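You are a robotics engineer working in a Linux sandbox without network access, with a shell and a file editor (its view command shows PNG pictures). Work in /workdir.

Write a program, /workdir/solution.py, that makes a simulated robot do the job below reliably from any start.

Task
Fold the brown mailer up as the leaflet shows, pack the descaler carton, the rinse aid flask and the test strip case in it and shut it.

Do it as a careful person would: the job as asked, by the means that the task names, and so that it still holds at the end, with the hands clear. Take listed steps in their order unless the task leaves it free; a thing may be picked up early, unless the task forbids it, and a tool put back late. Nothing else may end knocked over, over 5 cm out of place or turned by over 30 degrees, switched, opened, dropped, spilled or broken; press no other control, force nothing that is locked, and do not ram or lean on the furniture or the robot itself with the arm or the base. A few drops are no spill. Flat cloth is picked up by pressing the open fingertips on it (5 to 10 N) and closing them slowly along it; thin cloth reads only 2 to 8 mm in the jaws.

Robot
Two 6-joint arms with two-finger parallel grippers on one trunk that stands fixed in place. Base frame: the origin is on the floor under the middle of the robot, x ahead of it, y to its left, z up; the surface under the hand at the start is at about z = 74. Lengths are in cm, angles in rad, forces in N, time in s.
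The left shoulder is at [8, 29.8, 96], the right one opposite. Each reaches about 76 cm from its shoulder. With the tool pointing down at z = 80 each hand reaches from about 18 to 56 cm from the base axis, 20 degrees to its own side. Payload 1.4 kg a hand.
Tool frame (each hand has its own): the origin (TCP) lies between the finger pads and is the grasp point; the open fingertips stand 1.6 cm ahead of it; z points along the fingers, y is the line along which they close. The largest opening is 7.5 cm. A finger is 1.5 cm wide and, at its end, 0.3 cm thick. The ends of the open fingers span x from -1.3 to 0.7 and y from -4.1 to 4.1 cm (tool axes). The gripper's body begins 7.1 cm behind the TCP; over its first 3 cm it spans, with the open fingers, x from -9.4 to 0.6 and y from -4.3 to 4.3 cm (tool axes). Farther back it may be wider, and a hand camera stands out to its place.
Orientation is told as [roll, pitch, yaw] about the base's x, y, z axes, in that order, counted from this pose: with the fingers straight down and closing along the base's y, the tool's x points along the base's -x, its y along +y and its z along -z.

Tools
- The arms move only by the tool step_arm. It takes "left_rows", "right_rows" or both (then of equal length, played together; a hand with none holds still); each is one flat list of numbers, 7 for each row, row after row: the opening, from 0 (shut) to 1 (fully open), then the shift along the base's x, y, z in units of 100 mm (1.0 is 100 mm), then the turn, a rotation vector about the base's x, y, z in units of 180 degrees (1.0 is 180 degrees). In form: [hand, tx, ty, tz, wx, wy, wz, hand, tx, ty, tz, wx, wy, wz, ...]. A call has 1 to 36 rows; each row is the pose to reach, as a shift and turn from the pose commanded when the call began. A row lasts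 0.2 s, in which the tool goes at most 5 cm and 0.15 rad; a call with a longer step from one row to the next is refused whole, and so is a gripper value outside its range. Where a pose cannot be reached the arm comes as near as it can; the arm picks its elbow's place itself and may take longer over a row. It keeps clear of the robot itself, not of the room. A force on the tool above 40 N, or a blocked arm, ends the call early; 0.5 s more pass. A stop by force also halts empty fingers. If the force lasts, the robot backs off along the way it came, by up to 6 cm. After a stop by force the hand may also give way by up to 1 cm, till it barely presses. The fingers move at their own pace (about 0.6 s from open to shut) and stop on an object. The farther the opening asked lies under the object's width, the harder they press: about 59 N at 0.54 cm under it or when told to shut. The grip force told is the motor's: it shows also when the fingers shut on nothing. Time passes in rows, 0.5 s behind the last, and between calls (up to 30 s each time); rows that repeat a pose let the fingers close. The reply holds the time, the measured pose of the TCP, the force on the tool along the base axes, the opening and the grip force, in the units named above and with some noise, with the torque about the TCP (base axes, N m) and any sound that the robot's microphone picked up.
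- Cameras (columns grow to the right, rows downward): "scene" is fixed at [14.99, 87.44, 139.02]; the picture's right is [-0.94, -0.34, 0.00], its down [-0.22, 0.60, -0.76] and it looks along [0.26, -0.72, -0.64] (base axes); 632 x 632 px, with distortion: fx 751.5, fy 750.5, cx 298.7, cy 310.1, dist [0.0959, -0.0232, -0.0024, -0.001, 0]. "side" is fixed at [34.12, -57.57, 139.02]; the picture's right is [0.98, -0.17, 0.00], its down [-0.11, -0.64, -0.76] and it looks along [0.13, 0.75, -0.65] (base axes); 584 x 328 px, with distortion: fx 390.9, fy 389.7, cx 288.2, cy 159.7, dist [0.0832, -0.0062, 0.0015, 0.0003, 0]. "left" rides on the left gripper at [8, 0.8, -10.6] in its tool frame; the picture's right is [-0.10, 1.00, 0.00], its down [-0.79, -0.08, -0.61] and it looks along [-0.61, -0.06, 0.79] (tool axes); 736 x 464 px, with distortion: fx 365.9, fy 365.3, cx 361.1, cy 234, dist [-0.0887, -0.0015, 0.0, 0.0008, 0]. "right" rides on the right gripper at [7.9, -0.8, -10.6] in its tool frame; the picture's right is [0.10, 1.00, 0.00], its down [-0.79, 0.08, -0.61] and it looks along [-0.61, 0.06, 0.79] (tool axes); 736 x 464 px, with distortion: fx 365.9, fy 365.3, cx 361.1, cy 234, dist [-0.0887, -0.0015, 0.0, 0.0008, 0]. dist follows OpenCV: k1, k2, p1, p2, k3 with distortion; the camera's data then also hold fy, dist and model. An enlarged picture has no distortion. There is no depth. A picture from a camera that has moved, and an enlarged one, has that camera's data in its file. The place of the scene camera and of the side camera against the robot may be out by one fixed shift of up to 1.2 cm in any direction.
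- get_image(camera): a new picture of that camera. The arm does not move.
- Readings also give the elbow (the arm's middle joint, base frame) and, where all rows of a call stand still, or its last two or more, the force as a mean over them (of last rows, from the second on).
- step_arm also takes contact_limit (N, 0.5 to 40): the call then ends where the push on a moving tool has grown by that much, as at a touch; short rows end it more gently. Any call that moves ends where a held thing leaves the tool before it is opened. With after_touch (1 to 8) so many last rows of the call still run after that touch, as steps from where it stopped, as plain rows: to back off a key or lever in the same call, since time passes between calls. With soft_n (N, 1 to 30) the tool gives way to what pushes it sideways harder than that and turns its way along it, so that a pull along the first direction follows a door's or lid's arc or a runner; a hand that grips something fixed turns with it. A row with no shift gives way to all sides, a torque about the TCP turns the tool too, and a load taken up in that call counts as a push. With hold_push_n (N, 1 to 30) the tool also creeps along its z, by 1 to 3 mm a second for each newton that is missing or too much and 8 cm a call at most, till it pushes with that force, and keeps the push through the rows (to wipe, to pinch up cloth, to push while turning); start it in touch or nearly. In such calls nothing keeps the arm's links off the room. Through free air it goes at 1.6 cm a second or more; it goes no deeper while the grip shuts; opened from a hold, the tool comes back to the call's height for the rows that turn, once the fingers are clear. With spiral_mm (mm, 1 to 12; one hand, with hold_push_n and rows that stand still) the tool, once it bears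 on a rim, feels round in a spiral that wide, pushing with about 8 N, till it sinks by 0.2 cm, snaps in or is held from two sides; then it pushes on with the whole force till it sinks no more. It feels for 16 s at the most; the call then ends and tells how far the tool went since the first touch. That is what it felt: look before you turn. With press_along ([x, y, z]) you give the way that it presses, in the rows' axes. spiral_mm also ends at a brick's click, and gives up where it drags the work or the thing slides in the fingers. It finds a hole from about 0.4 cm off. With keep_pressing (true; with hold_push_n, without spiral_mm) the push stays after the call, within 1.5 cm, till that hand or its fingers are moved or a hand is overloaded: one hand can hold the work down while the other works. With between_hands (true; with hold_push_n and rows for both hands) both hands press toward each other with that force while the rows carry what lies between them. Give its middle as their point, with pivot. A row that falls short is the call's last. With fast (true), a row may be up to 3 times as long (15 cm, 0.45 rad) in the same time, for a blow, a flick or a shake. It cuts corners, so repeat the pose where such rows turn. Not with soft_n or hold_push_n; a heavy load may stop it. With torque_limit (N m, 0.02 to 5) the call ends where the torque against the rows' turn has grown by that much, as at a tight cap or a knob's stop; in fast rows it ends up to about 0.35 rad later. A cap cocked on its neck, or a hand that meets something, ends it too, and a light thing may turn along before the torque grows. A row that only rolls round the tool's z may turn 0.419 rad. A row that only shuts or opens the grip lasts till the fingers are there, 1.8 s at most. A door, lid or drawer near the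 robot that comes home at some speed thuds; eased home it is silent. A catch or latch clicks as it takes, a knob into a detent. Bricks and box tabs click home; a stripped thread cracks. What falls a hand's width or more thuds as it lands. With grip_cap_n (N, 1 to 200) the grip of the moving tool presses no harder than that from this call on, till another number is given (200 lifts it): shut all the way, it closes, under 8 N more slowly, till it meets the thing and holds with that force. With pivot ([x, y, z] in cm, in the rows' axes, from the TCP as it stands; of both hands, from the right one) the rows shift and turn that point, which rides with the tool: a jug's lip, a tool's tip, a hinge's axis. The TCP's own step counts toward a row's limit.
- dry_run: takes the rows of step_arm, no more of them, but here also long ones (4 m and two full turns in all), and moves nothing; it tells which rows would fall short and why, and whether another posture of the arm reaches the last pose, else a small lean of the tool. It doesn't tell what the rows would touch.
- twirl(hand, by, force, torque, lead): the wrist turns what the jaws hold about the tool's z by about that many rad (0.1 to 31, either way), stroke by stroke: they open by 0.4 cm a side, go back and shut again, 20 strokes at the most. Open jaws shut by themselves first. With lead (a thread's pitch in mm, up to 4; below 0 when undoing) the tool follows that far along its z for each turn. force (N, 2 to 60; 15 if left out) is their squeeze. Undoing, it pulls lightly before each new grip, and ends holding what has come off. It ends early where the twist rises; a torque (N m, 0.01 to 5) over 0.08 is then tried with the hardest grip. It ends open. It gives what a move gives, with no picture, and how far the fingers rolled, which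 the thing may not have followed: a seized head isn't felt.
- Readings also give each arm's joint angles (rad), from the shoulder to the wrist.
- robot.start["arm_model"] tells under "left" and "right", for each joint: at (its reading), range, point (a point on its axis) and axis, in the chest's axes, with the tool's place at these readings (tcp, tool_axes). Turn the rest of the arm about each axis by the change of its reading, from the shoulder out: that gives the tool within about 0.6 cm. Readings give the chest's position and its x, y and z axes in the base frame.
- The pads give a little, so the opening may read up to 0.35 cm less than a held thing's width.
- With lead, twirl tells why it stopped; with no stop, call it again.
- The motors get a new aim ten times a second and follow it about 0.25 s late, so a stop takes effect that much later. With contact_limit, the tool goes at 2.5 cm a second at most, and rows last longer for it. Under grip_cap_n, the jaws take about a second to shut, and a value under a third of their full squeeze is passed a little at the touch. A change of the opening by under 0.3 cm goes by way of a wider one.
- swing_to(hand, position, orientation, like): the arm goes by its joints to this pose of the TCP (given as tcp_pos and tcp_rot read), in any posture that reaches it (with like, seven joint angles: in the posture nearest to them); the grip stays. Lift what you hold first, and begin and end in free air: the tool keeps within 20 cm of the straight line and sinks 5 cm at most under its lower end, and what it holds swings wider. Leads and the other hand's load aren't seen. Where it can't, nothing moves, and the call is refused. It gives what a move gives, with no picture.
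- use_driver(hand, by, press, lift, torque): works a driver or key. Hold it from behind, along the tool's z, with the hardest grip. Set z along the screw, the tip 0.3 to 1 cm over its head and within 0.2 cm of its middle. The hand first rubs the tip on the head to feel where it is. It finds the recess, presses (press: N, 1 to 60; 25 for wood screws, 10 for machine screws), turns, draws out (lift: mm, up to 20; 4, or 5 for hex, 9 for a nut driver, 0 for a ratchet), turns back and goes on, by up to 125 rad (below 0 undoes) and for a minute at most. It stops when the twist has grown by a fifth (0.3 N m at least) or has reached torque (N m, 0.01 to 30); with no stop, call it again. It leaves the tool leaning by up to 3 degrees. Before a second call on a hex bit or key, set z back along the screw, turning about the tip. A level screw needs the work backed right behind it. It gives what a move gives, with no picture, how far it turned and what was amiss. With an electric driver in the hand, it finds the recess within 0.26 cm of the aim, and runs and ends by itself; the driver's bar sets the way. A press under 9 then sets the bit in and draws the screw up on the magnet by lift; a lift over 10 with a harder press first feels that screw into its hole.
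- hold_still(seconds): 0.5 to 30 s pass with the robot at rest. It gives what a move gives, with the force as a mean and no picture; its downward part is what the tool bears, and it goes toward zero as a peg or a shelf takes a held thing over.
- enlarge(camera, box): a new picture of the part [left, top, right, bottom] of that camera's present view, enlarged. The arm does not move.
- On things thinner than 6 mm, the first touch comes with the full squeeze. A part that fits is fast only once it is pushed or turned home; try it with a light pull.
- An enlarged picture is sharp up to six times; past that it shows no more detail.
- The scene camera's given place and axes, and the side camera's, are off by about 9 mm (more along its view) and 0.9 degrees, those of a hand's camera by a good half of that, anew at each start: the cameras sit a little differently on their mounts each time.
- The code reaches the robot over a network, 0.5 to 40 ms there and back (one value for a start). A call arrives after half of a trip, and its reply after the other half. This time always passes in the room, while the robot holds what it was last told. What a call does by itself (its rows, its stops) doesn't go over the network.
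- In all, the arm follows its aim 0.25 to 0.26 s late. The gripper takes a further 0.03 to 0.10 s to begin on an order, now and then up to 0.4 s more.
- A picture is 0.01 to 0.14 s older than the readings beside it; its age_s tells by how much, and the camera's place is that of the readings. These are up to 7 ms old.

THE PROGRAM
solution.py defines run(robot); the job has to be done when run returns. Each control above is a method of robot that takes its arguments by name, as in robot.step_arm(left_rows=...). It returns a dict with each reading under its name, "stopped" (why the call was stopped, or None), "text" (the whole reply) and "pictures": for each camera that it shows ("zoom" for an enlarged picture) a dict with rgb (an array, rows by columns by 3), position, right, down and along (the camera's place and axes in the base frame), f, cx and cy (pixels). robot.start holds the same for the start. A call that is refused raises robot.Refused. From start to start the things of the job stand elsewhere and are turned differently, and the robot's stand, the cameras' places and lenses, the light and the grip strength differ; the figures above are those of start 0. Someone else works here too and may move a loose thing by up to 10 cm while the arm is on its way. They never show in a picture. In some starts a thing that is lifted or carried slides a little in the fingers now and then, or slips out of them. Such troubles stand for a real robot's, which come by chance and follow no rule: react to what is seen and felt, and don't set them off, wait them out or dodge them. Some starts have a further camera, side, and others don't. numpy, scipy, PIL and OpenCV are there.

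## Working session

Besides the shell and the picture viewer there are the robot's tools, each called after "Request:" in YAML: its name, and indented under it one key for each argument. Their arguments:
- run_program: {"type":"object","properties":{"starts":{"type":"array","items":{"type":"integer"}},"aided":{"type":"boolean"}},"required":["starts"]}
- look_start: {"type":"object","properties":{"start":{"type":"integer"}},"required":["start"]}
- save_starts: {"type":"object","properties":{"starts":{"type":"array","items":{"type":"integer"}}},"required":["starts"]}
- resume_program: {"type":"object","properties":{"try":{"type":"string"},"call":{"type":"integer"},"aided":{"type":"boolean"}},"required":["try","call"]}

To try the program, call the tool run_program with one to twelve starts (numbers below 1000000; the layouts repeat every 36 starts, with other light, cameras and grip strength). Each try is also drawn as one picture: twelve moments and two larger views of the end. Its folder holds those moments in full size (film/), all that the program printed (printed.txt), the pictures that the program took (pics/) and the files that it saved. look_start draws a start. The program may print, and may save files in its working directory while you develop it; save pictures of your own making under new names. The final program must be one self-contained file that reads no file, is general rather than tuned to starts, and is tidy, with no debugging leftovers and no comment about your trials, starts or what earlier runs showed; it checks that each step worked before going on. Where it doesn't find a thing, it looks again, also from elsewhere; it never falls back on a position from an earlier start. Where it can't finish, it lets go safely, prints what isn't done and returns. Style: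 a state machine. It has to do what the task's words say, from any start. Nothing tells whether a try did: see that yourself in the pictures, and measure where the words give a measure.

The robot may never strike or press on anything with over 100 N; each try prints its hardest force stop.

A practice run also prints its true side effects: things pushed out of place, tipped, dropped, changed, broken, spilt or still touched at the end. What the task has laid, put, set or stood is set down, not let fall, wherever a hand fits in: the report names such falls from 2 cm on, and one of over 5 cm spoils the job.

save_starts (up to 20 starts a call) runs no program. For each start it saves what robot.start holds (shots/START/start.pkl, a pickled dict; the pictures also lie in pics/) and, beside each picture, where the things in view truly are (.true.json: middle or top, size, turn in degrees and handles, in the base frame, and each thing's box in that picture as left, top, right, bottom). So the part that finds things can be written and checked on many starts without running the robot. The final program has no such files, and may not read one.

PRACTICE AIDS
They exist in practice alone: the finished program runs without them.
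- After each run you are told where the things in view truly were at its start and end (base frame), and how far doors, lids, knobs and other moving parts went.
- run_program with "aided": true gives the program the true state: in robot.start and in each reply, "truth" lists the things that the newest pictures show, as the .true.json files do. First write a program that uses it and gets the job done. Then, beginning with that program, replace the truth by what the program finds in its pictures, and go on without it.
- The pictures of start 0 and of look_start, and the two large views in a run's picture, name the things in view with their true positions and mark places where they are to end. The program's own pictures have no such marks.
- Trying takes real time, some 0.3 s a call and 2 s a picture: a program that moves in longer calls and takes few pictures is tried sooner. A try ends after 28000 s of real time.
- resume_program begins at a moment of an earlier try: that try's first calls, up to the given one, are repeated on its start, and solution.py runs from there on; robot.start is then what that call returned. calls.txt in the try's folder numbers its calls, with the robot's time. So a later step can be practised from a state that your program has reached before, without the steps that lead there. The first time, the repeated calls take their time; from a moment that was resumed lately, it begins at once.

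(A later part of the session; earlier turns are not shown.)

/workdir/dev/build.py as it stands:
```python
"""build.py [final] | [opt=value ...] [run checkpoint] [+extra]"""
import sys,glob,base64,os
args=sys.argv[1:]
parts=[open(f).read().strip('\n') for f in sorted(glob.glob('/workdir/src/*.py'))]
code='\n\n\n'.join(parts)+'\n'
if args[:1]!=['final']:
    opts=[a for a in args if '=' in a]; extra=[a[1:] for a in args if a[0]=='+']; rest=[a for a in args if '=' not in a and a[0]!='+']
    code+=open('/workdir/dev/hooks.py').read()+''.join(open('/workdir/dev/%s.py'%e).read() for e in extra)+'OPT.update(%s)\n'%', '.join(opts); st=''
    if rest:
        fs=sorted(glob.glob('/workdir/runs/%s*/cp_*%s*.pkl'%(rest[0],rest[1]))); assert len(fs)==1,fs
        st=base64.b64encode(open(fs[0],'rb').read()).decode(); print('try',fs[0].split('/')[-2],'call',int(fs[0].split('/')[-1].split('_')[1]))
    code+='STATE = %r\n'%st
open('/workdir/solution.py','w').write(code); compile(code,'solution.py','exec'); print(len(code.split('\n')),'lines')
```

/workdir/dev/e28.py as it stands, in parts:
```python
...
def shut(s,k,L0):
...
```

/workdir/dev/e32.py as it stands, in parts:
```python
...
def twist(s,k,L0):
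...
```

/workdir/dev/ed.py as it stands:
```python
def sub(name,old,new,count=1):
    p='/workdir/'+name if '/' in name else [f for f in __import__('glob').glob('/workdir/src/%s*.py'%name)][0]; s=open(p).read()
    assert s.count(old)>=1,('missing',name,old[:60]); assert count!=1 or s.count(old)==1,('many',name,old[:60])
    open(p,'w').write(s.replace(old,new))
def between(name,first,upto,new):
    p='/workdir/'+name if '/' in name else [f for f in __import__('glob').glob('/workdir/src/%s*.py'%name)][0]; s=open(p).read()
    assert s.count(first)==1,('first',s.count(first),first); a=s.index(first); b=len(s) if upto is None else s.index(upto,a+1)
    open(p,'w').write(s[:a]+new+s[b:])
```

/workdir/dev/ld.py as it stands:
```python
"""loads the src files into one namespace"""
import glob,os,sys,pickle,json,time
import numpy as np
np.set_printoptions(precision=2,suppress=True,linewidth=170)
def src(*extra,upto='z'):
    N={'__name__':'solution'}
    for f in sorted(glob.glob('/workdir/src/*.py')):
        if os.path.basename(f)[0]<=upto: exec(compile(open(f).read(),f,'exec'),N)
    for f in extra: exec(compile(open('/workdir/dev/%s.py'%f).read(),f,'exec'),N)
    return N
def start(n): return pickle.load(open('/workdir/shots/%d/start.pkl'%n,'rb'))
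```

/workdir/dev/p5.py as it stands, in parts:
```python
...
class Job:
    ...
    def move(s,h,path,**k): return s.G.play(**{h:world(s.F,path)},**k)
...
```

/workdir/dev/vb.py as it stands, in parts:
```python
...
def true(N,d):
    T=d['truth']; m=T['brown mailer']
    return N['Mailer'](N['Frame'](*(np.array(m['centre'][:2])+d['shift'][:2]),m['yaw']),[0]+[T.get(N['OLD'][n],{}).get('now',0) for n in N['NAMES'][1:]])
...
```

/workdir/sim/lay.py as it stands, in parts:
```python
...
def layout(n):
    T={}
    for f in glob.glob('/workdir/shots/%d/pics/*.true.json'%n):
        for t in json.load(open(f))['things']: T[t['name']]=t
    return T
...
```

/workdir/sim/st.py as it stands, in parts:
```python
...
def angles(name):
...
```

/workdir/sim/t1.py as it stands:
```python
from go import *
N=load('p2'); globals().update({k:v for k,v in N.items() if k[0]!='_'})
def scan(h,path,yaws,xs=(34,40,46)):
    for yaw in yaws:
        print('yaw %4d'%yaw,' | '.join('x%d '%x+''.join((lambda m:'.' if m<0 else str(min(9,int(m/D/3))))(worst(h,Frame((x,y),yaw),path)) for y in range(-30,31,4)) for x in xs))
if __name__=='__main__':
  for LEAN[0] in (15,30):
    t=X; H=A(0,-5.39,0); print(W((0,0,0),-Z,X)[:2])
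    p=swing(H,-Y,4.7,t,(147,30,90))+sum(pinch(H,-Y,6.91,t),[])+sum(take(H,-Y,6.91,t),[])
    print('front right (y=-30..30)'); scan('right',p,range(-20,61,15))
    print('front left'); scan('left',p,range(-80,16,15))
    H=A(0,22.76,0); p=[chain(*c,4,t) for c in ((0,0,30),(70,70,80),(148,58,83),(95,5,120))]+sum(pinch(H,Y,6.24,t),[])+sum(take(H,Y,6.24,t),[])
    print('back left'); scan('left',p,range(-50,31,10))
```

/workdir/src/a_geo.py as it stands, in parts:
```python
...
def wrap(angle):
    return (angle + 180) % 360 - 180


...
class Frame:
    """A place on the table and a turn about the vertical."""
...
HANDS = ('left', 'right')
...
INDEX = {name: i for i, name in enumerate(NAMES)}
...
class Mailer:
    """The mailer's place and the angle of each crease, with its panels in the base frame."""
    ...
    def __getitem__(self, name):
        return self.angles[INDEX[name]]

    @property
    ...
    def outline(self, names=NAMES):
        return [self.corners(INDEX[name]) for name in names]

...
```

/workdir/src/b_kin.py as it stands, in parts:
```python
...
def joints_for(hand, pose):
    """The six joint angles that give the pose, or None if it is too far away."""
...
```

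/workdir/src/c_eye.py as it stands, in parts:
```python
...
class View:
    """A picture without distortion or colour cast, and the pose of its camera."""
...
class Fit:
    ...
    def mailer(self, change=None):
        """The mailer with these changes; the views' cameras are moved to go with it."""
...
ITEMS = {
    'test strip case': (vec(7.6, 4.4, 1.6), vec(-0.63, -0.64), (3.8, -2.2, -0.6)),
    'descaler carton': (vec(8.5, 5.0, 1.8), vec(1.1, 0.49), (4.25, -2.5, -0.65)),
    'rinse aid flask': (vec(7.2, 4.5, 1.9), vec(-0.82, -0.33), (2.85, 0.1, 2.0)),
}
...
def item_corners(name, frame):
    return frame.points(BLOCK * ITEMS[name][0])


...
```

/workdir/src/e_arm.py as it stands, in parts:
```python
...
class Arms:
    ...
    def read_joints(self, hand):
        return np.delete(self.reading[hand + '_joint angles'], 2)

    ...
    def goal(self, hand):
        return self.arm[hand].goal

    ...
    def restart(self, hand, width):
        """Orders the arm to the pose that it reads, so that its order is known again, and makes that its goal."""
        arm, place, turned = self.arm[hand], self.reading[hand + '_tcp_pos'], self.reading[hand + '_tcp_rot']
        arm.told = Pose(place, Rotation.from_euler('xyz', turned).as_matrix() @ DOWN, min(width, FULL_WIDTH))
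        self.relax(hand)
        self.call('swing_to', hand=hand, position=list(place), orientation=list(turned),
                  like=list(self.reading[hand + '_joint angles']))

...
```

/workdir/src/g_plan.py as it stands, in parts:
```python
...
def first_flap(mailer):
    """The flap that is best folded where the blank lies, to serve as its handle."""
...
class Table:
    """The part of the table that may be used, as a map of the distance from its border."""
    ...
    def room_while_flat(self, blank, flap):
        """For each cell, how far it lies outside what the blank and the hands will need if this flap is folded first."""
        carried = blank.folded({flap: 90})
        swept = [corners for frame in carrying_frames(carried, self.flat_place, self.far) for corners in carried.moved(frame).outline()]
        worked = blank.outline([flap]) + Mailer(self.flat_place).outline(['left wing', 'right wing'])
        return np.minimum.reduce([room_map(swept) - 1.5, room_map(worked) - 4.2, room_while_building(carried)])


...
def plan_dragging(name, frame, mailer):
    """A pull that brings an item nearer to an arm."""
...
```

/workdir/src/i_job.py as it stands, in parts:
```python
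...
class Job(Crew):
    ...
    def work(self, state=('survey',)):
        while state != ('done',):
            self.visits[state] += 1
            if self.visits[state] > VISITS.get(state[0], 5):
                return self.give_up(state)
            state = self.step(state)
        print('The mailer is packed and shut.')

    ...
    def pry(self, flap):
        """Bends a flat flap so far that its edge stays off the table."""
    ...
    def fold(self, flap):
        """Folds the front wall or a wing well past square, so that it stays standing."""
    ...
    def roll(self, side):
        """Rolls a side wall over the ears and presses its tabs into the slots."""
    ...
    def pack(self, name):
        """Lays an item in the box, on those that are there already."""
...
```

Request:
run_program:
  starts: [1,3,7]
  aided: true

```text
start 1: the program ran to its end; ended at 57 s after 33 calls; force stops 0; side effects: none; picture: runs/072_start1/film.png
truly, at the start (base frame, cm): brown mailer middle [30.0, -0.6, 74.1], turned -74.0 degrees; descaler carton middle [26.3, -23.9, 74.9], turned -179.0 degrees; brown mailer inside top [30.3, -0.5, 74.3], turned -74.0 degrees; rinse aid flask middle [34.7, 37.6, 75.0], turned 48.0 degrees; test strip case middle [48.7, -32.1, 74.8], turned -3.0 degrees; brown mailer left back ear middle [35.0, 13.3, 74.1], turned to 0.0 degrees (shut 90.0, open 0.0); brown mailer right inner wall middle [35.8, -20.6, 74.1], turned to 0.0 degrees (shut 90.0, open 0.0); brown mailer left outer wall middle [26.2, 12.2, 74.1], turned to -0.0 degrees (shut 90.0, open 0.0); brown mailer right wall top middle [34.7, -17.0, 74.1], turned to 0.0 degrees (shut 90.0, open 0.0); brown mailer left wall top middle [25.2, 15.8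, 74.1], turned to 0.0 degrees (shut 90.0, open 0.0); brown mailer back wall middle [38.5, 1.9, 74.1], turned to -0.0 degrees (shut 90.0, open 0.0); brown mailer right outer wall middle [33.7, -13.4, 74.1], turned to -0.0 degrees (shut 90.0, open 0.0); brown mailer left inner wall middle [24.2, 19.4, 74.1], turned to 0.0 degrees (shut 90.0, open 0.0); brown mailer left lid wing middle [43.6, 15.1, 74.1], turned to 0.0 degrees (shut 90.0, open 0.0); brown mailer left front ear middle [18.3, 8.4, 74.1], turned to -0.0 degrees (shut 90.0, open 0.0); brown mailer right back ear middle [41.6, -9.6, 74.1], turned to 0.0 degrees (shut 90.0, open 0.0)
truly, at the end (base frame, cm): brown mailer middle [30.0, -0.6, 74.1], turned -74.0 degrees; descaler carton middle [26.3, -23.9, 74.9], turned -179.0 degrees; brown mailer inside top [30.3, -0.5, 74.3], turned -74.0 degrees; rinse aid flask middle [34.7, 37.6, 75.0], turned 48.0 degrees; test strip case middle [48.7, -32.1, 74.8], turned -3.0 degrees; brown mailer right inner wall middle [35.8, -20.6, 74.1], turned to 0.0 degrees (shut 90.0, open 0.0); brown mailer right wall top middle [34.7, -17.0, 74.1], turned to 0.0 degrees (shut 90.0, open 0.0); brown mailer left inner wall middle [24.2, 19.4, 74.1], turned to 0.0 degrees (shut 90.0, open 0.0); brown mailer right outer wall middle [33.7, -13.4, 74.1], turned to -0.0 degrees (shut 90.0, open 0.0); brown mailer right front ear middle [24.9, -14.4, 74.1], turned to -0.0 degrees (shut 90.0, open 0.0); brown mailer left wall top middle [25.2, 15.8, 74.1], turned to 0.0 degrees (shut 90.0, open 0.0); brown mailer left back ear middle [35.0, 13.3, 74.1], turned to 0.0 degrees (shut 90.0, open 0.0); brown mailer left outer wall middle [26.2, 12.2, 74.1], turned to -0.0 degrees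 (shut 90.0, open 0.0); brown mailer left lid wing middle [43.6, 15.1, 74.1], turned to 0.0 degrees (shut 90.0, open 0.0); brown mailer right back ear middle [41.6, -9.6, 74.1], turned to 0.0 degrees (shut 90.0, open 0.0); brown mailer left front ear middle [18.3, 8.4, 74.1], turned to -0.0 degrees (shut 90.0, open 0.0)
truly, parts that move: brown mailer left back ear turns from 90 (shut) to 0 (open) degrees: 0 at the start, 0 to 0 on the way, 0 at the end; brown mailer right inner wall turns from 90 (shut) to 0 (open) degrees: 0 at the start, 0 to 0 on the way, 0 at the end; brown mailer left outer wall turns from 90 (shut) to 0 (open) degrees: -0 at the start, -0 to -0 on the way, -0 at the end; brown mailer right wall top turns from 90 (shut) to 0 (open) degrees: 0 at the start, 0 to 0 on the way, 0 at the end; brown mailer left wall top turns from 90 (shut) to 0 (open) degrees: 0 at the start, 0 to 0 on the way, 0 at the end; brown mailer back wall turns from 90 (shut) to 0 (open) degrees: -0 at the start, -0 to -0 on the way, -0 at the end; brown mailer right outer wall turns from 90 (shut) to 0 (open) degrees: -0 at the start, -0 to -0 on the way, -0 at the end; brown mailer left inner wall turns from 90 (shut) to 0 (open) degrees: 0 at the start, 0 to 0 on the way, 0 at the end
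Traceback (most recent call last):
  File "solution.py", line 2627, in run
    job.work(state)
    ~~~~~~~~^^^^^^^
  File "solution.py", line 1984, in work
    state = self.step(state)
  File "solution.py", line 2608, in step
    after = super().step(state)
  File "solution.py", line 1989, in step
    return getattr(self, state[0])(*state[1:]) or ('inspect',)
           ~~~~~~~~~~~~~~~~~~~~~~~^^^^^^^^^^^^
  File "solution.py", line 2587, in survey
    super().survey()
    ~~~~~~~~~~~~~~^^
  File "solution.py", line 2107, in survey
    self.flat_room = self.table.room_while_flat(self.mailer, first_flap(self.mailer))
                     ~~~~~~~~~~~~~~~~~~~~~~~~~~^^^^^^^^^^^^^^^^^^^^^^^^^^^^^^^^^^^^^^
  File "solution.py", line 1701, in room_while_flat
    return np.minimum.reduce([room_map(swept) - 1.5, room_map(worked) - 4.2, room_while_building(carried)])
                                                                             ~~~~~~~~~~~~~~~~~~~^^^^^^^^^
  File "solution.py", line 1707, in room_while_building
    worked = ['base'] + ['front'] * (mailer['front'] < 60) + [side + ' inner' for side in HANDS]
                        ~~~~~~~~~~^~~~~~~~~~~~~~~~~~~~~~~~
TypeError: can't multiply sequence by non-int of type 'numpy.bool'
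surve@0 end t57

start 3: the program ran to its end; ended at 57 s after 33 calls; force stops 0; side effects: none; picture: runs/072_start3/film.png
truly, at the start (base frame, cm): brown mailer middle [36.5, 4.5, 74.1], turned -19.0 degrees; descaler carton middle [37.1, -23.5, 74.9], turned 20.0 degrees; brown mailer inside top [36.6, 4.9, 74.3], turned -19.0 degrees; rinse aid flask middle [23.1, 27.3, 75.0], turned 118.0 degrees; test strip case middle [50.5, -18.8, 74.8], turned 56.0 degrees; brown mailer left back ear middle [28.0, 16.5, 74.1], turned to 0.0 degrees (shut 90.0, open 0.0); brown mailer front wall middle [33.7, -3.9, 74.1], turned to 0.0 degrees (shut 90.0, open 0.0); brown mailer left outer wall middle [23.9, 8.7, 74.1], turned to -0.0 degrees (shut 90.0, open 0.0); brown mailer back wall middle [39.3, 12.9, 74.1], turned to -0.0 degrees (shut 90.0, open 0.0); brown mailer left wall top middle [20.3, 9.9, 74.1], turned to -0.0 degrees (shut 90.0, open 0.0); brown mailer left lid wing middle [31.4, 24.7, 74.1], turned to 0.0 degrees (shut 90.0, open 0.0); brown mailer right front ear middle [45.0, -7.5, 74.1], turned to -0.0 degrees (shut 90.0, open 0.0); brown mailer left front ear middle [22.5, 0.0, 74.1], turned to -0.0 degrees (shut 90.0, open 0.0); brown mailer lid middle [42.1, 21.2, 74.1], turned to -0.0 degrees (shut 90.0, open 0.0); brown mailer left inner wall middle [16.8, 11.1, 74.1], turned to -0.0 degrees (shut 90.0, open 0.0); brown mailer right back ear middle [50.6, 9.0, 74.1], turned to 0.0 degrees (shut 90.0, open 0.0)
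truly, at the end (base frame, cm): brown mailer middle [36.5, 4.5, 74.1], turned -19.0 degrees; descaler carton middle [37.1, -23.5, 74.9], turned 20.0 degrees; brown mailer inside top [36.6, 4.9, 74.3], turned -19.0 degrees; rinse aid flask middle [23.1, 27.3, 75.0], turned 118.0 degrees; test strip case middle [50.5, -18.8, 74.8], turned 56.0 degrees; brown mailer left lid wing middle [31.4, 24.7, 74.1], turned to 0.0 degrees (shut 90.0, open 0.0); brown mailer left back ear middle [28.0, 16.5, 74.1], turned to 0.0 degrees (shut 90.0, open 0.0); brown mailer lid middle [42.1, 21.2, 74.1], turned to -0.0 degrees (shut 90.0, open 0.0); brown mailer back wall middle [39.3, 12.9, 74.1], turned to -0.0 degrees (shut 90.0, open 0.0); brown mailer tuck flap middle [44.7, 29.0, 74.1], turned to -0.0 degrees (shut 90.0, open 0.0); brown mailer left outer wall middle [23.9, 8.7, 74.1], turned to -0.0 degrees (shut 90.0, open 0.0); brown mailer left wall top middle [20.3, 9.9, 74.1], turned to -0.0 degrees (shut 90.0, open 0.0); brown mailer left inner wall middle [16.8, 11.1, 74.1], turned to -0.0 degrees (shut 90.0, open 0.0); brown mailer front wall middle [33.7, -3.9, 74.1], turned to 0.0 degrees (shut 90.0, open 0.0); brown mailer right front ear middle [45.0, -7.5, 74.1], turned to -0.0 degrees (shut 90.0, open 0.0); brown mailer right lid wing middle [52.8, 17.6, 74.1], turned to 0.0 degrees (shut 90.0, open 0.0)
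truly, parts that move: brown mailer left back ear turns from 90 (shut) to 0 (open) degrees: 0 at the start, 0 to 0 on the way, 0 at the end; brown mailer front wall turns from 90 (shut) to 0 (open) degrees: 0 at the start, 0 to 0 on the way, 0 at the end; brown mailer left outer wall turns from 90 (shut) to 0 (open) degrees: -0 at the start, -0 to -0 on the way, -0 at the end; brown mailer back wall turns from 90 (shut) to 0 (open) degrees: -0 at the start, -0 to -0 on the way, -0 at the end; brown mailer left wall top turns from 90 (shut) to 0 (open) degrees: -0 at the start, -0 to -0 on the way, -0 at the end; brown mailer left lid wing turns from 90 (shut) to 0 (open) degrees: 0 at the start, 0 to 0 on the way, 0 at the end; brown mailer right front ear turns from 90 (shut) to 0 (open) degrees: -0 at the start, -0 to -0 on the way, -0 at the end; brown mailer left front ear turns from 90 (shut) to 0 (open) degrees: -0 at the start, -0 to -0 on the way, -0 at the end
Traceback (most recent call last):
  File "solution.py", line 2627, in run
    job.work(state)
    ~~~~~~~~^^^^^^^
  File "solution.py", line 1984, in work
    state = self.step(state)
  File "solution.py", line 2608, in step
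    after = super().step(state)
  File "solution.py", line 1989, in step
    return getattr(self, state[0])(*state[1:]) or ('inspect',)
           ~~~~~~~~~~~~~~~~~~~~~~~^^^^^^^^^^^^
  File "solution.py", line 2587, in survey
    super().survey()
    ~~~~~~~~~~~~~~^^
  File "solution.py", line 2107, in survey
    self.flat_room = self.table.room_while_flat(self.mailer, first_flap(self.mailer))
                     ~~~~~~~~~~~~~~~~~~~~~~~~~~^^^^^^^^^^^^^^^^^^^^^^^^^^^^^^^^^^^^^^
  File "solution.py", line 1701, in room_while_flat
    return np.minimum.reduce([room_map(swept) - 1.5, room_map(worked) - 4.2, room_while_building(carried)])
                                                                             ~~~~~~~~~~~~~~~~~~~^^^^^^^^^
  File "solution.py", line 1707, in room_while_building
    worked = ['base'] + ['front'] * (mailer['front'] < 60) + [side + ' inner' for side in HANDS]
                        ~~~~~~~~~~^~~~~~~~~~~~~~~~~~~~~~~~
TypeError: can't multiply sequence by non-int of type 'numpy.bool'
surve@0 end t56

start 7: the program ran to its end; ended at 58 s after 33 calls; force stops 0; side effects: none; picture: runs/072_start7/film.png
truly, at the start (base frame, cm): brown mailer middle [36.3, 6.9, 74.1], turned -83.0 degrees; descaler carton middle [30.7, -24.2, 74.9], turned -39.0 degrees; brown mailer inside top [36.7, 7.0, 74.3], turned -83.0 degrees; rinse aid flask middle [34.3, 41.3, 75.0], turned -22.0 degrees; test strip case middle [52.2, -18.2, 74.8], turned 65.0 degrees; brown mailer right front ear middle [29.1, -6.0, 74.1], turned to -0.0 degrees (shut 90.0, open 0.0); brown mailer right wall top middle [38.4, -10.0, 74.1], turned to 0.0 degrees (shut 90.0, open 0.0); brown mailer right outer wall middle [37.9, -6.3, 74.1],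 turned to -0.0 degrees (shut 90.0, open 0.0); brown mailer right inner wall middle [38.9, -13.7, 74.1], turned to 0.0 degrees (shut 90.0, open 0.0); brown mailer left front ear middle [26.2, 17.6, 74.1], turned to -0.0 degrees (shut 90.0, open 0.0); brown mailer left outer wall middle [34.6, 20.1, 74.1], turned to -0.0 degrees (shut 90.0, open 0.0); brown mailer front wall middle [27.5, 5.8, 74.1], turned to 0.0 degrees (shut 90.0, open 0.0); brown mailer left wall top middle [34.1, 23.9, 74.1], turned to 0.0 degrees (shut 90.0, open 0.0); brown mailer right back ear middle [46.4, -3.8, 74.1], turned to 0.0 degrees (shut 90.0, open 0.0); brown mailer left inner wall middle [33.7, 27.6, 74.1], turned to 0.0 degrees (shut 90.0, open 0.0); brown mailer left back ear middle [43.4, 19.8, 74.1], turned to 0.0 degrees (shut 90.0, open 0.0)
truly, at the end (base frame, cm): brown mailer middle [36.3, 6.9, 74.1], turned -83.0 degrees; descaler carton middle [30.7, -24.2, 74.9], turned -39.0 degrees; brown mailer inside top [36.7, 7.0, 74.3], turned -83.0 degrees; rinse aid flask middle [34.3, 41.3, 75.0], turned -22.0 degrees; test strip case middle [52.2, -18.2, 74.8], turned 65.0 degrees; brown mailer left wall top middle [34.1, 23.9, 74.1], turned to 0.0 degrees (shut 90.0, open 0.0); brown mailer left inner wall middle [33.7, 27.6, 74.1], turned to 0.0 degrees (shut 90.0, open 0.0); brown mailer left outer wall middle [34.6, 20.1, 74.1], turned to -0.0 degrees (shut 90.0, open 0.0); brown mailer left front ear middle [26.2, 17.6, 74.1], turned to -0.0 degrees (shut 90.0, open 0.0); brown mailer right inner wall middle [38.9, -13.7, 74.1], turned to 0.0 degrees (shut 90.0, open 0.0); brown mailer left back ear middle [43.4, 19.8, 74.1], turned to 0.0 degrees (shut 90.0, open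 0.0); brown mailer right wall top middle [38.4, -10.0, 74.1], turned to 0.0 degrees (shut 90.0, open 0.0); brown mailer right front ear middle [29.1, -6.0, 74.1], turned to -0.0 degrees (shut 90.0, open 0.0); brown mailer front wall middle [27.5, 5.8, 74.1], turned to 0.0 degrees (shut 90.0, open 0.0); brown mailer right outer wall middle [37.9, -6.3, 74.1], turned to -0.0 degrees (shut 90.0, open 0.0); brown mailer back wall middle [45.1, 8.0, 74.1], turned to -0.0 degrees (shut 90.0, open 0.0)
truly, parts that move: brown mailer right front ear turns from 90 (shut) to 0 (open) degrees: -0 at the start, -0 to -0 on the way, -0 at the end; brown mailer right wall top turns from 90 (shut) to 0 (open) degrees: 0 at the start, 0 to 0 on the way, 0 at the end; brown mailer right outer wall turns from 90 (shut) to 0 (open) degrees: -0 at the start, -0 to -0 on the way, -0 at the end; brown mailer right inner wall turns from 90 (shut) to 0 (open) degrees: 0 at the start, 0 to 0 on the way, 0 at the end; brown mailer left front ear turns from 90 (shut) to 0 (open) degrees: -0 at the start, -0 to -0 on the way, -0 at the end; brown mailer left outer wall turns from 90 (shut) to 0 (open) degrees: -0 at the start, -0 to -0 on the way, -0 at the end; brown mailer front wall turns from 90 (shut) to 0 (open) degrees: 0 at the start, 0 to 0 on the way, 0 at the end; brown mailer left wall top turns from 90 (shut) to 0 (open) degrees: 0 at the start, 0 to 0 on the way, 0 at the end
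Traceback (most recent call last):
  File "solution.py", line 2627, in run
    job.work(state)
    ~~~~~~~~^^^^^^^
  File "solution.py", line 1984, in work
    state = self.step(state)
  File "solution.py", line 2608, in step
    after = super().step(state)
  File "solution.py", line 1989, in step
    return getattr(self, state[0])(*state[1:]) or ('inspect',)
           ~~~~~~~~~~~~~~~~~~~~~~~^^^^^^^^^^^^
  File "solution.py", line 2587, in survey
    super().survey()
    ~~~~~~~~~~~~~~^^
  File "solution.py", line 2107, in survey
    self.flat_room = self.table.room_while_flat(self.mailer, first_flap(self.mailer))
                     ~~~~~~~~~~~~~~~~~~~~~~~~~~^^^^^^^^^^^^^^^^^^^^^^^^^^^^^^^^^^^^^^
  File "solution.py", line 1701, in room_while_flat
    return np.minimum.reduce([room_map(swept) - 1.5, room_map(worked) - 4.2, room_while_building(carried)])
                                                                             ~~~~~~~~~~~~~~~~~~~^^^^^^^^^
  File "solution.py", line 1707, in room_while_building
    worked = ['base'] + ['front'] * (mailer['front'] < 60) + [side + ' inner' for side in HANDS]
                        ~~~~~~~~~~^~~~~~~~~~~~~~~~~~~~~~~~
TypeError: can't multiply sequence by non-int of type 'numpy.bool'
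surve@0 end t58
```

```bash
cd /workdir && sim/run - <<'E'
from ed import *
sub('a',"        return self.angles[INDEX[name]]\n","        return float(self.angles[INDEX[name]])\n")
E
cat sim/off.py; ls sim; cat /tmp/t1.py; cat sim/lay.py | head -40
```

```text
"""runs the final-style code in the offline model, with the truth in place of the cameras"""
import sys; sys.path.insert(0,'/workdir/sim')
import os
from robot import Sim,fk,ik,K as OLDK
from ld import *
from lay import layout
def swing_to(s,hand,position,orientation,like):
    s.qt[hand]=np.delete(like,2); s.cmd[hand]=fk(hand,s.qt[hand]); s.advance(0.5); return s.reply(None)
Sim.swing_to=swing_to
def make(*extra):
    N=src('hooks',*extra); g=N
    class Off(N['Dev']):
        def checkpoint(self,*a): pass
        def record(self,*a,**k): pass
        def view(self,camera): return None
        def look(self,cameras,reach=1,doubted=()):
            self.mailer,self.shapes=self.true_mailer(),[]; self.log('  look',self.caller(),g['mailer_text'](self.mailer))
            if self.noise is not None: self.mailer=g['Mailer'](g['Frame'](*(self.mailer.frame.origin[:2]+self.noise[:2]),self.mailer.frame.yaw+self.noise[2]),self.mailer.angles)
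            return True
        def play(self,paths,**k):
            try: super().play(paths,**k)
            finally:
                S=self.robot._r; S.snap(self.caller()[-28:]); H={k:v for k,v in S.hits.items() if v[2]>0.5}
                if H: self.log('        hits','; '.join('%s/%s %.0fN'%(*k,v[2]) for k,v in H.items()))
                S.hits={}
        def survey(self):
            for h in g['HANDS']: self.restart(h,self.width(h))
            self.look(()); self.note_items(())
            self.table=g['Table']([g['View'](p) for p in start(self.n0)['pictures'].values()],self.mailer.outline()+[g['item_corners'](k,f) for k,f in self.items.items()])
            self.flat_room=self.table.room_while_flat(self.mailer,g['first_flap'](self.mailer))
        def note_items(self,views,names=g['ITEMS']):
            for k in names:
                if k in self.robot.truth: self.items[k]=g['find_item'](None,k)[0]
    def job(S,n0=0,log='/dev/stdout',noise=None):
        N['OPT']['log']=log; j=Off(S); j.n0=n0; j.story=[]; j.noise=noise
        N['find_item']=lambda view,name,floor=0:(g['Frame'](*j.robot.truth[name]['centre'][:2],j.robot.truth[name]['yaw']),1.0)
        N['follow_item']=lambda view,name,known:(lambda f:g['Frame'](*f.origin[:2],known.yaw+g['wrap'](2*(f.yaw-known.yaw))/2))(N['find_item'](view,name)[0]); N['shows_inside']=lambda *a:True
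        return j
    N['job']=job; return N
def sim_for(n,**k):
    T=layout(n); m=T['brown mailer']
    return Sim(m['centre'][:2],m['yaw'],{k:(*T[k]['centre'][:2],T[k]['yaw']) for k in ('descaler carton','rinse aid flask','test strip case')},**k)
if __name__=='__main__':
    N=make(); n=int(sys.argv[1]); S=sim_for(n); j=N['job'](S,n,'/tmp/off%d.txt'%n); t0=time.time()
    try: j.work()
    finally: print(*j.story,'t',j.robot.t,'wall',time.time()-t0)
cal.py
fing.py
go.py
lay.py
model.py
model_old.py
off.py
outline.py
robot.py
run
st.py
t1.py
t10.py
t11.py
t12.py
t2.py
t3.py
t4.py
t5.py
t6.py
t7.py
t8.py
t9.py
top.py
from ld import *
from lay import layout
N=src(upto='g'); globals().update(N)
def one(n):
    T=layout(n); F=Frame(*T['brown mailer']['centre'][:2],T['brown mailer']['yaw']); M=Mailer(F); t0=time.time(); out=['%2d'%n]
    st=start(n); views=[View(p) for p in st['pictures'].values()]
    items={k:Frame(*T[k]['centre'][:2],T[k]['yaw']) for k in ITEMS}
    tb=Table(views,M.outline()+[item_corners(k,f) for k,f in items.items()]); out.append('xf%.0f'%tb.flat_place.origin[0])
    ff=first_flap(M); room=tb.working_room(M,ff)
    def shift(k,M,room):
        for i in range(3):
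            oth=[item_rim(o,f) for o,f in items.items() if o!=k]; g=plan_picking(k,items[k],M)
            p=plan_shifting(k,g,free_spots(k,items[k],tb,room,oth))
            if p: out.append('%s>%s'%(k[0],p[0].hand[0])); items[k]=p[1]; return
            try: c=plan_dragging(k,items[k],M)
            except Setback: out.append('NODRAG '+k[:4]); return
            d=items[k].axes@(c.move['pull'][-1].place-c.move['down'][-1].place)*0.85; items[k]=Frame(*(items[k].origin+d)[:2],items[k].yaw); out.append('drag %s'%(k[:4]))
            if not in_the_way(k,items[k],room) and plan_packing(k,items[k],Mailer(BUILDING_PLACE),CARD): return
        out.append('STUCK')
    for k in ITEMS:
        if in_the_way(k,items[k],room): shift(k,M,room)
    def fold(M,flap):
        c=plan_prying(M,flap); M=M.folded({flap:10}); w,h=plan_wedging(M,flap); out.append('%s:%s%.1f,%s%.1f/%.1f'%(flap[0].upper(),c.hand[0],c.score,w.hand[0],w.score,h.score)); return M.folded({flap:84 if flap=='front' else 102})
    def carry(M,goal):
        for i in range(4):
            if M.frame.near(goal,1.5,4): break
            fr=carrying_frames(M,goal,tb.far); c,ps=plan_carrying(M,fr); out.append('c%s%.1f'%(c.hand[0],c.score)); M=M.moved(ps[-1])
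        else: out.append('CARRYFAIL')
        return M
    try:
        for i in range(7):
            if M.frame.near(tb.flat_place,1.5,4): break
            f=first_flap(M)
            if M[f]<20: M=fold(M,f); continue
            fr=carrying_frames(M,tb.flat_place,tb.far); c,ps=plan_carrying(M,fr); out.append('c%s%.1f'%(c.hand[0],c.score)); M=M.moved(ps[-1])
        else: out.append('CARRYFAIL')
        for f in HANDLES[1:]:
            if M[f]<20: M=fold(M,f)
        w,h=plan_cranking(M); out.append('B:%.1f/%.1f'%(w.score,h.score)); M=carry(M.folded({'back':77,'lid':-86}),BUILDING_PLACE)
        if M['front']<20: M=fold(M,'front')
    except Setback as e: out.append('FAIL %s'%e)
    B=Mailer(BUILDING_PLACE).folded({'front':86,'back':90,'lid':-86,'left wing':100,'right wing':100,**{s+' '+p:90 for s in HANDS for p in('front ear','back ear','outer','top','inner')}})
    room=room_map(B.outline())-4; out.append('|')
    for k in ITEMS:
        p=plan_packing(k,items[k],B,CARD)
        if not p: shift(k,B,room); p=plan_packing(k,items[k],B,CARD)
        out.append('%s%.1f'%(p[0][0].hand[0],p[0][0].score) if p else 'NOPACK'); items[k]=Frame(0,0,0)
    print(*out,'%.0fs'%(time.time()-t0),flush=True)
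for n in map(int,sys.argv[1:]): one(n)
import json,glob,pickle,numpy as np
def layout(n):
    T={}
    for f in glob.glob('/workdir/shots/%d/pics/*.true.json'%n):
        for t in json.load(open(f))['things']: T[t['name']]=t
    return T
if __name__=='__main__':
  for n in range(36):
    T=layout(n); st=pickle.load(open('/workdir/shots/%d/start.pkl'%n,'rb'))
    f=lambda k:('(%4.0f,%4.0f,%4.0f)'%(*T[k]['centre'][:2],T[k]['yaw'])) if k in T else '       -        '
    print('%2d'%n,*[f(k) for k in ('brown mailer','descaler carton','test strip case','rinse aid flask')],np.round(st['pictures']['scene']['position']).astype(int),np.round(st['pictures']['side']['position']).astype(int) if 'side' in st['pictures'] else '')
```

```bash
cd /workdir && cat > dev/ideal.py <<'E'
"""the state machine in a world where every move works: finds planning gaps and crashes"""
import sys,traceback; sys.path.insert(0,'/workdir/sim')
from ld import *
from lay import layout
N=src(); globals().update(N)
class R:
    class Refused(Exception): pass
class Ideal(Job):
    def __init__(s,n):
        r=R(); r.start=start(n); super().__init__(r); s.T=layout(n); s.t=0; s.story=[]
        s.true={k:Frame(*s.T[k]['centre'][:2],s.T[k]['yaw']) for k in ITEMS}
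        N['find_item']=lambda view,name,floor=0:(s.true[name],1.0) if name in s.true else (None,0)
        N['follow_item']=lambda view,name,known:(lambda f:Frame(*f.origin[:2],known.yaw+wrap(2*(f.yaw-known.yaw))/2))(s.true[name])
        N['shows_inside']=lambda *a:True
        s.w=1
    def send(s,rows):
        s.t+=0.5+0.2*max(map(len,rows.values()))
        for h,p in rows.items():
            s.arm[h].told=p[-1]; s.reading=dict(s.reading); s.reading[h+'_joint angles']=np.insert(joints_for(h,s.goal(h)),2,0)
    def call(s,control,**k): s.t+=k.get('seconds',0.5)
    def width(s,h): return s.w
    def settle(s,*a): pass
    def trim(s,*a): pass
    def check_pinch(s): pass
    def check_load(s,name,hand): s.held=name
    def view(s,c): return None
    def look(s,*a): s.shapes=[]; s.views=[None]; s.t+=1; return True
    def lock(s,side,leave): s.clicks+=1; super().lock(side,leave)
    def set_down(s,hand):
        if s.held in s.items: s.true[s.held]=s.items[s.held]
        else: s.true.pop(s.held,None)
        s.w=0.5; super().set_down(hand); s.w=1
    def drag(s,name):
        c=plan_dragging(name,s.items[name],s.mailer); f=s.items[name]
        super().drag(name); s.true[name]=Frame(*(f.origin+f.axes@(c.move['pull'][-1].place-c.move['down'][-1].place)*0.85)[:2],f.yaw)
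    def survey(s):
        for h in HANDS: s.restart(h,7.5)
        s.mailer=Mailer(Frame(*s.T['brown mailer']['centre'][:2],s.T['brown mailer']['yaw'])); s.items=dict(s.true)
        s.table=Table([View(p) for p in s.robot.start['pictures'].values()],s.mailer.outline()+[item_corners(k,f) for k,f in s.items.items()])
        s.flat_room=s.table.room_while_flat(s.mailer,first_flap(s.mailer))
    def step(s,state):
        if state[0] not in('inspect','recover'): s.story.append(state[0][:5]+''.join('.'+''.join(w[0] for w in x.split()) for x in state[1:]))
        a=super().step(state)
        if a==('recover',): s.story.append('!')
        return a
for n in map(int,sys.argv[1:]):
    j=Ideal(n); t0=time.time()
    import io,contextlib; b=io.StringIO()
    try:
        with contextlib.redirect_stdout(b): j.work()
    except Exception: traceback.print_exc()
    st=' '.join(j.story).replace('twist.r twist.l pry.ri roll.r pry.li roll.l','SIDES').replace('pack.dc pack.tsc pack.raf','PACK').replace('pack.tsc pack.dc pack.raf','PACK').replace('carry creas tuck_','LID')
    for f in('f','rw','lw'): st=st.replace('pry.%s fold.%s'%(f,f),f.upper())
    print(n,st,'t%.0f cpu%.0f'%(j.t,time.time()-t0),'|',b.getvalue().replace('The mailer is packed and shut.','OK').replace('\n','; ')[:400],flush=True)
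E
sim/run dev/ideal.py 1 3 7 2>&1 | tail -30
```

```text
1 surve shift.dc LW carry RW crank carry F SIDES PACK LID t784 cpu10 | OK; 
3 surve shift.tsc shift.dc shift.raf F carry RW LW crank carry SIDES PACK LID t819 cpu12 | OK; 
7 surve shift.tsc shift.dc F carry RW LW crank carry SIDES PACK LID t771 cpu10 | OK; 
```

```bash
cd /workdir && python3 dev/build.py && (sim/run dev/ideal.py $(seq 0 2 35) > /tmp/i0.txt 2>&1 &  sim/run dev/ideal.py $(seq 1 2 35) > /tmp/i1.txt 2>&1; wait; sort -n /tmp/i0.txt /tmp/i1.txt)
```

```text
2636 lines
0 surve shift.tsc shift.dc LW carry RW crank carry F SIDES PACK LID t793 cpu14 | OK; 
1 surve shift.dc LW carry RW crank carry F SIDES PACK LID t784 cpu9 | OK; 
2 surve shift.tsc shift.dc shift.raf F carry RW LW crank carry SIDES PACK LID t805 cpu9 | OK; 
3 surve shift.tsc shift.dc shift.raf F carry RW LW crank carry SIDES PACK LID t819 cpu11 | OK; 
4 surve shift.raf F carry RW LW crank SIDES pack.tsc pack.dc shift.dc pack.dc pack.raf LID t760 cpu11 | OK; 
5 surve F carry RW LW crank SIDES pack.tsc shift.tsc drag.tsc PACK shift.raf pack.raf LID t756 cpu9 | OK; 
6 surve shift.tsc shift.dc F carry RW LW crank carry SIDES PACK LID t807 cpu9 | OK; 
7 surve shift.tsc shift.dc F carry RW LW crank carry SIDES PACK LID t771 cpu13 | OK; 
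8 surve shift.tsc shift.raf F carry RW LW crank carry SIDES pack.tsc pack.dc shift.dc pack.dc pack.raf LID t819 cpu13 | OK; 
9 surve shift.tsc shift.dc shift.raf F carry RW LW crank SIDES PACK LID t786 cpu13 | OK; 
10 surve shift.tsc shift.dc shift.raf LW carry RW crank carry F SIDES PACK LID t822 cpu11 | OK; 
11 surve shift.tsc shift.dc shift.raf F carry carry RW LW crank SIDES PACK LID t805 cpu7 | OK; 
12 surve shift.dc shift.raf F carry RW LW crank SIDES PACK LID t759 cpu12 | OK; 
13 surve shift.tsc shift.dc shift.raf RW carry LW crank carry F SIDES PACK LID t813 cpu22 | OK; 
14 surve shift.raf LW carry F carry RW crank SIDES pack.tsc shift.tsc PACK LID t790 cpu20 | OK; 
15 surve shift.tsc shift.dc F carry RW LW crank SIDES PACK LID t768 cpu12 | OK; 
16 surve shift.tsc shift.dc LW carry RW crank carry F SIDES PACK LID t781 cpu23 | OK; 
17 surve shift.tsc shift.dc shift.raf RW carry F carry LW crank SIDES PACK LID t806 cpu19 | OK; 
18 surve shift.raf F carry RW LW crank SIDES pack.tsc shift.tsc pack.tsc pack.dc shift.dc pack.dc pack.raf LID t777 cpu12 | OK; 
19 surve shift.tsc F carry RW LW crank SIDES PACK LID t750 cpu12 | OK; 
20 surve F carry RW LW crank SIDES pack.tsc shift.tsc drag.tsc PACK LID t736 cpu13 | OK; 
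21 surve shift.tsc RW LW crank carry F SIDES PACK LID t746 cpu9 | OK; 
22 surve shift.tsc shift.raf RW carry LW crank carry F SIDES PACK LID t787 cpu10 | OK; 
23 surve shift.tsc shift.dc shift.raf F carry RW LW crank SIDES PACK LID t790 cpu12 | OK; 
24 surve shift.raf F carry carry RW LW crank carry SIDES pack.tsc pack.dc shift.dc pack.dc pack.raf LID t823 cpu10 | OK; 
25 surve shift.tsc shift.dc RW LW crank carry F SIDES PACK LID t764 cpu8 | OK; 
26 surve shift.dc F carry RW LW crank carry SIDES PACK LID t764 cpu11 | OK; 
27 surve shift.tsc shift.dc F carry RW LW crank SIDES PACK LID t776 cpu12 | OK; 
28 surve shift.tsc F carry RW LW crank SIDES PACK LID t750 cpu11 | OK; 
29 surve shift.tsc shift.dc RW carry F carry LW crank SIDES PACK LID t821 cpu21 | OK; 
30 surve shift.tsc shift.dc LW carry RW crank carry F SIDES PACK LID t797 cpu11 | OK; 
31 surve shift.dc shift.raf F carry RW LW crank carry SIDES PACK LID t792 cpu13 | OK; 
32 surve shift.tsc shift.dc RW carry LW crank carry F SIDES PACK LID t799 cpu10 | OK; 
33 surve shift.dc shift.raf F carry RW LW crank carry SIDES PACK LID t801 cpu13 | OK; 
34 surve shift.tsc shift.dc F carry RW LW crank SIDES PACK LID t771 cpu12 | OK; 
35 surve shift.tsc shift.dc LW carry RW crank carry F SIDES PACK LID t792 cpu11 | OK; 
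```

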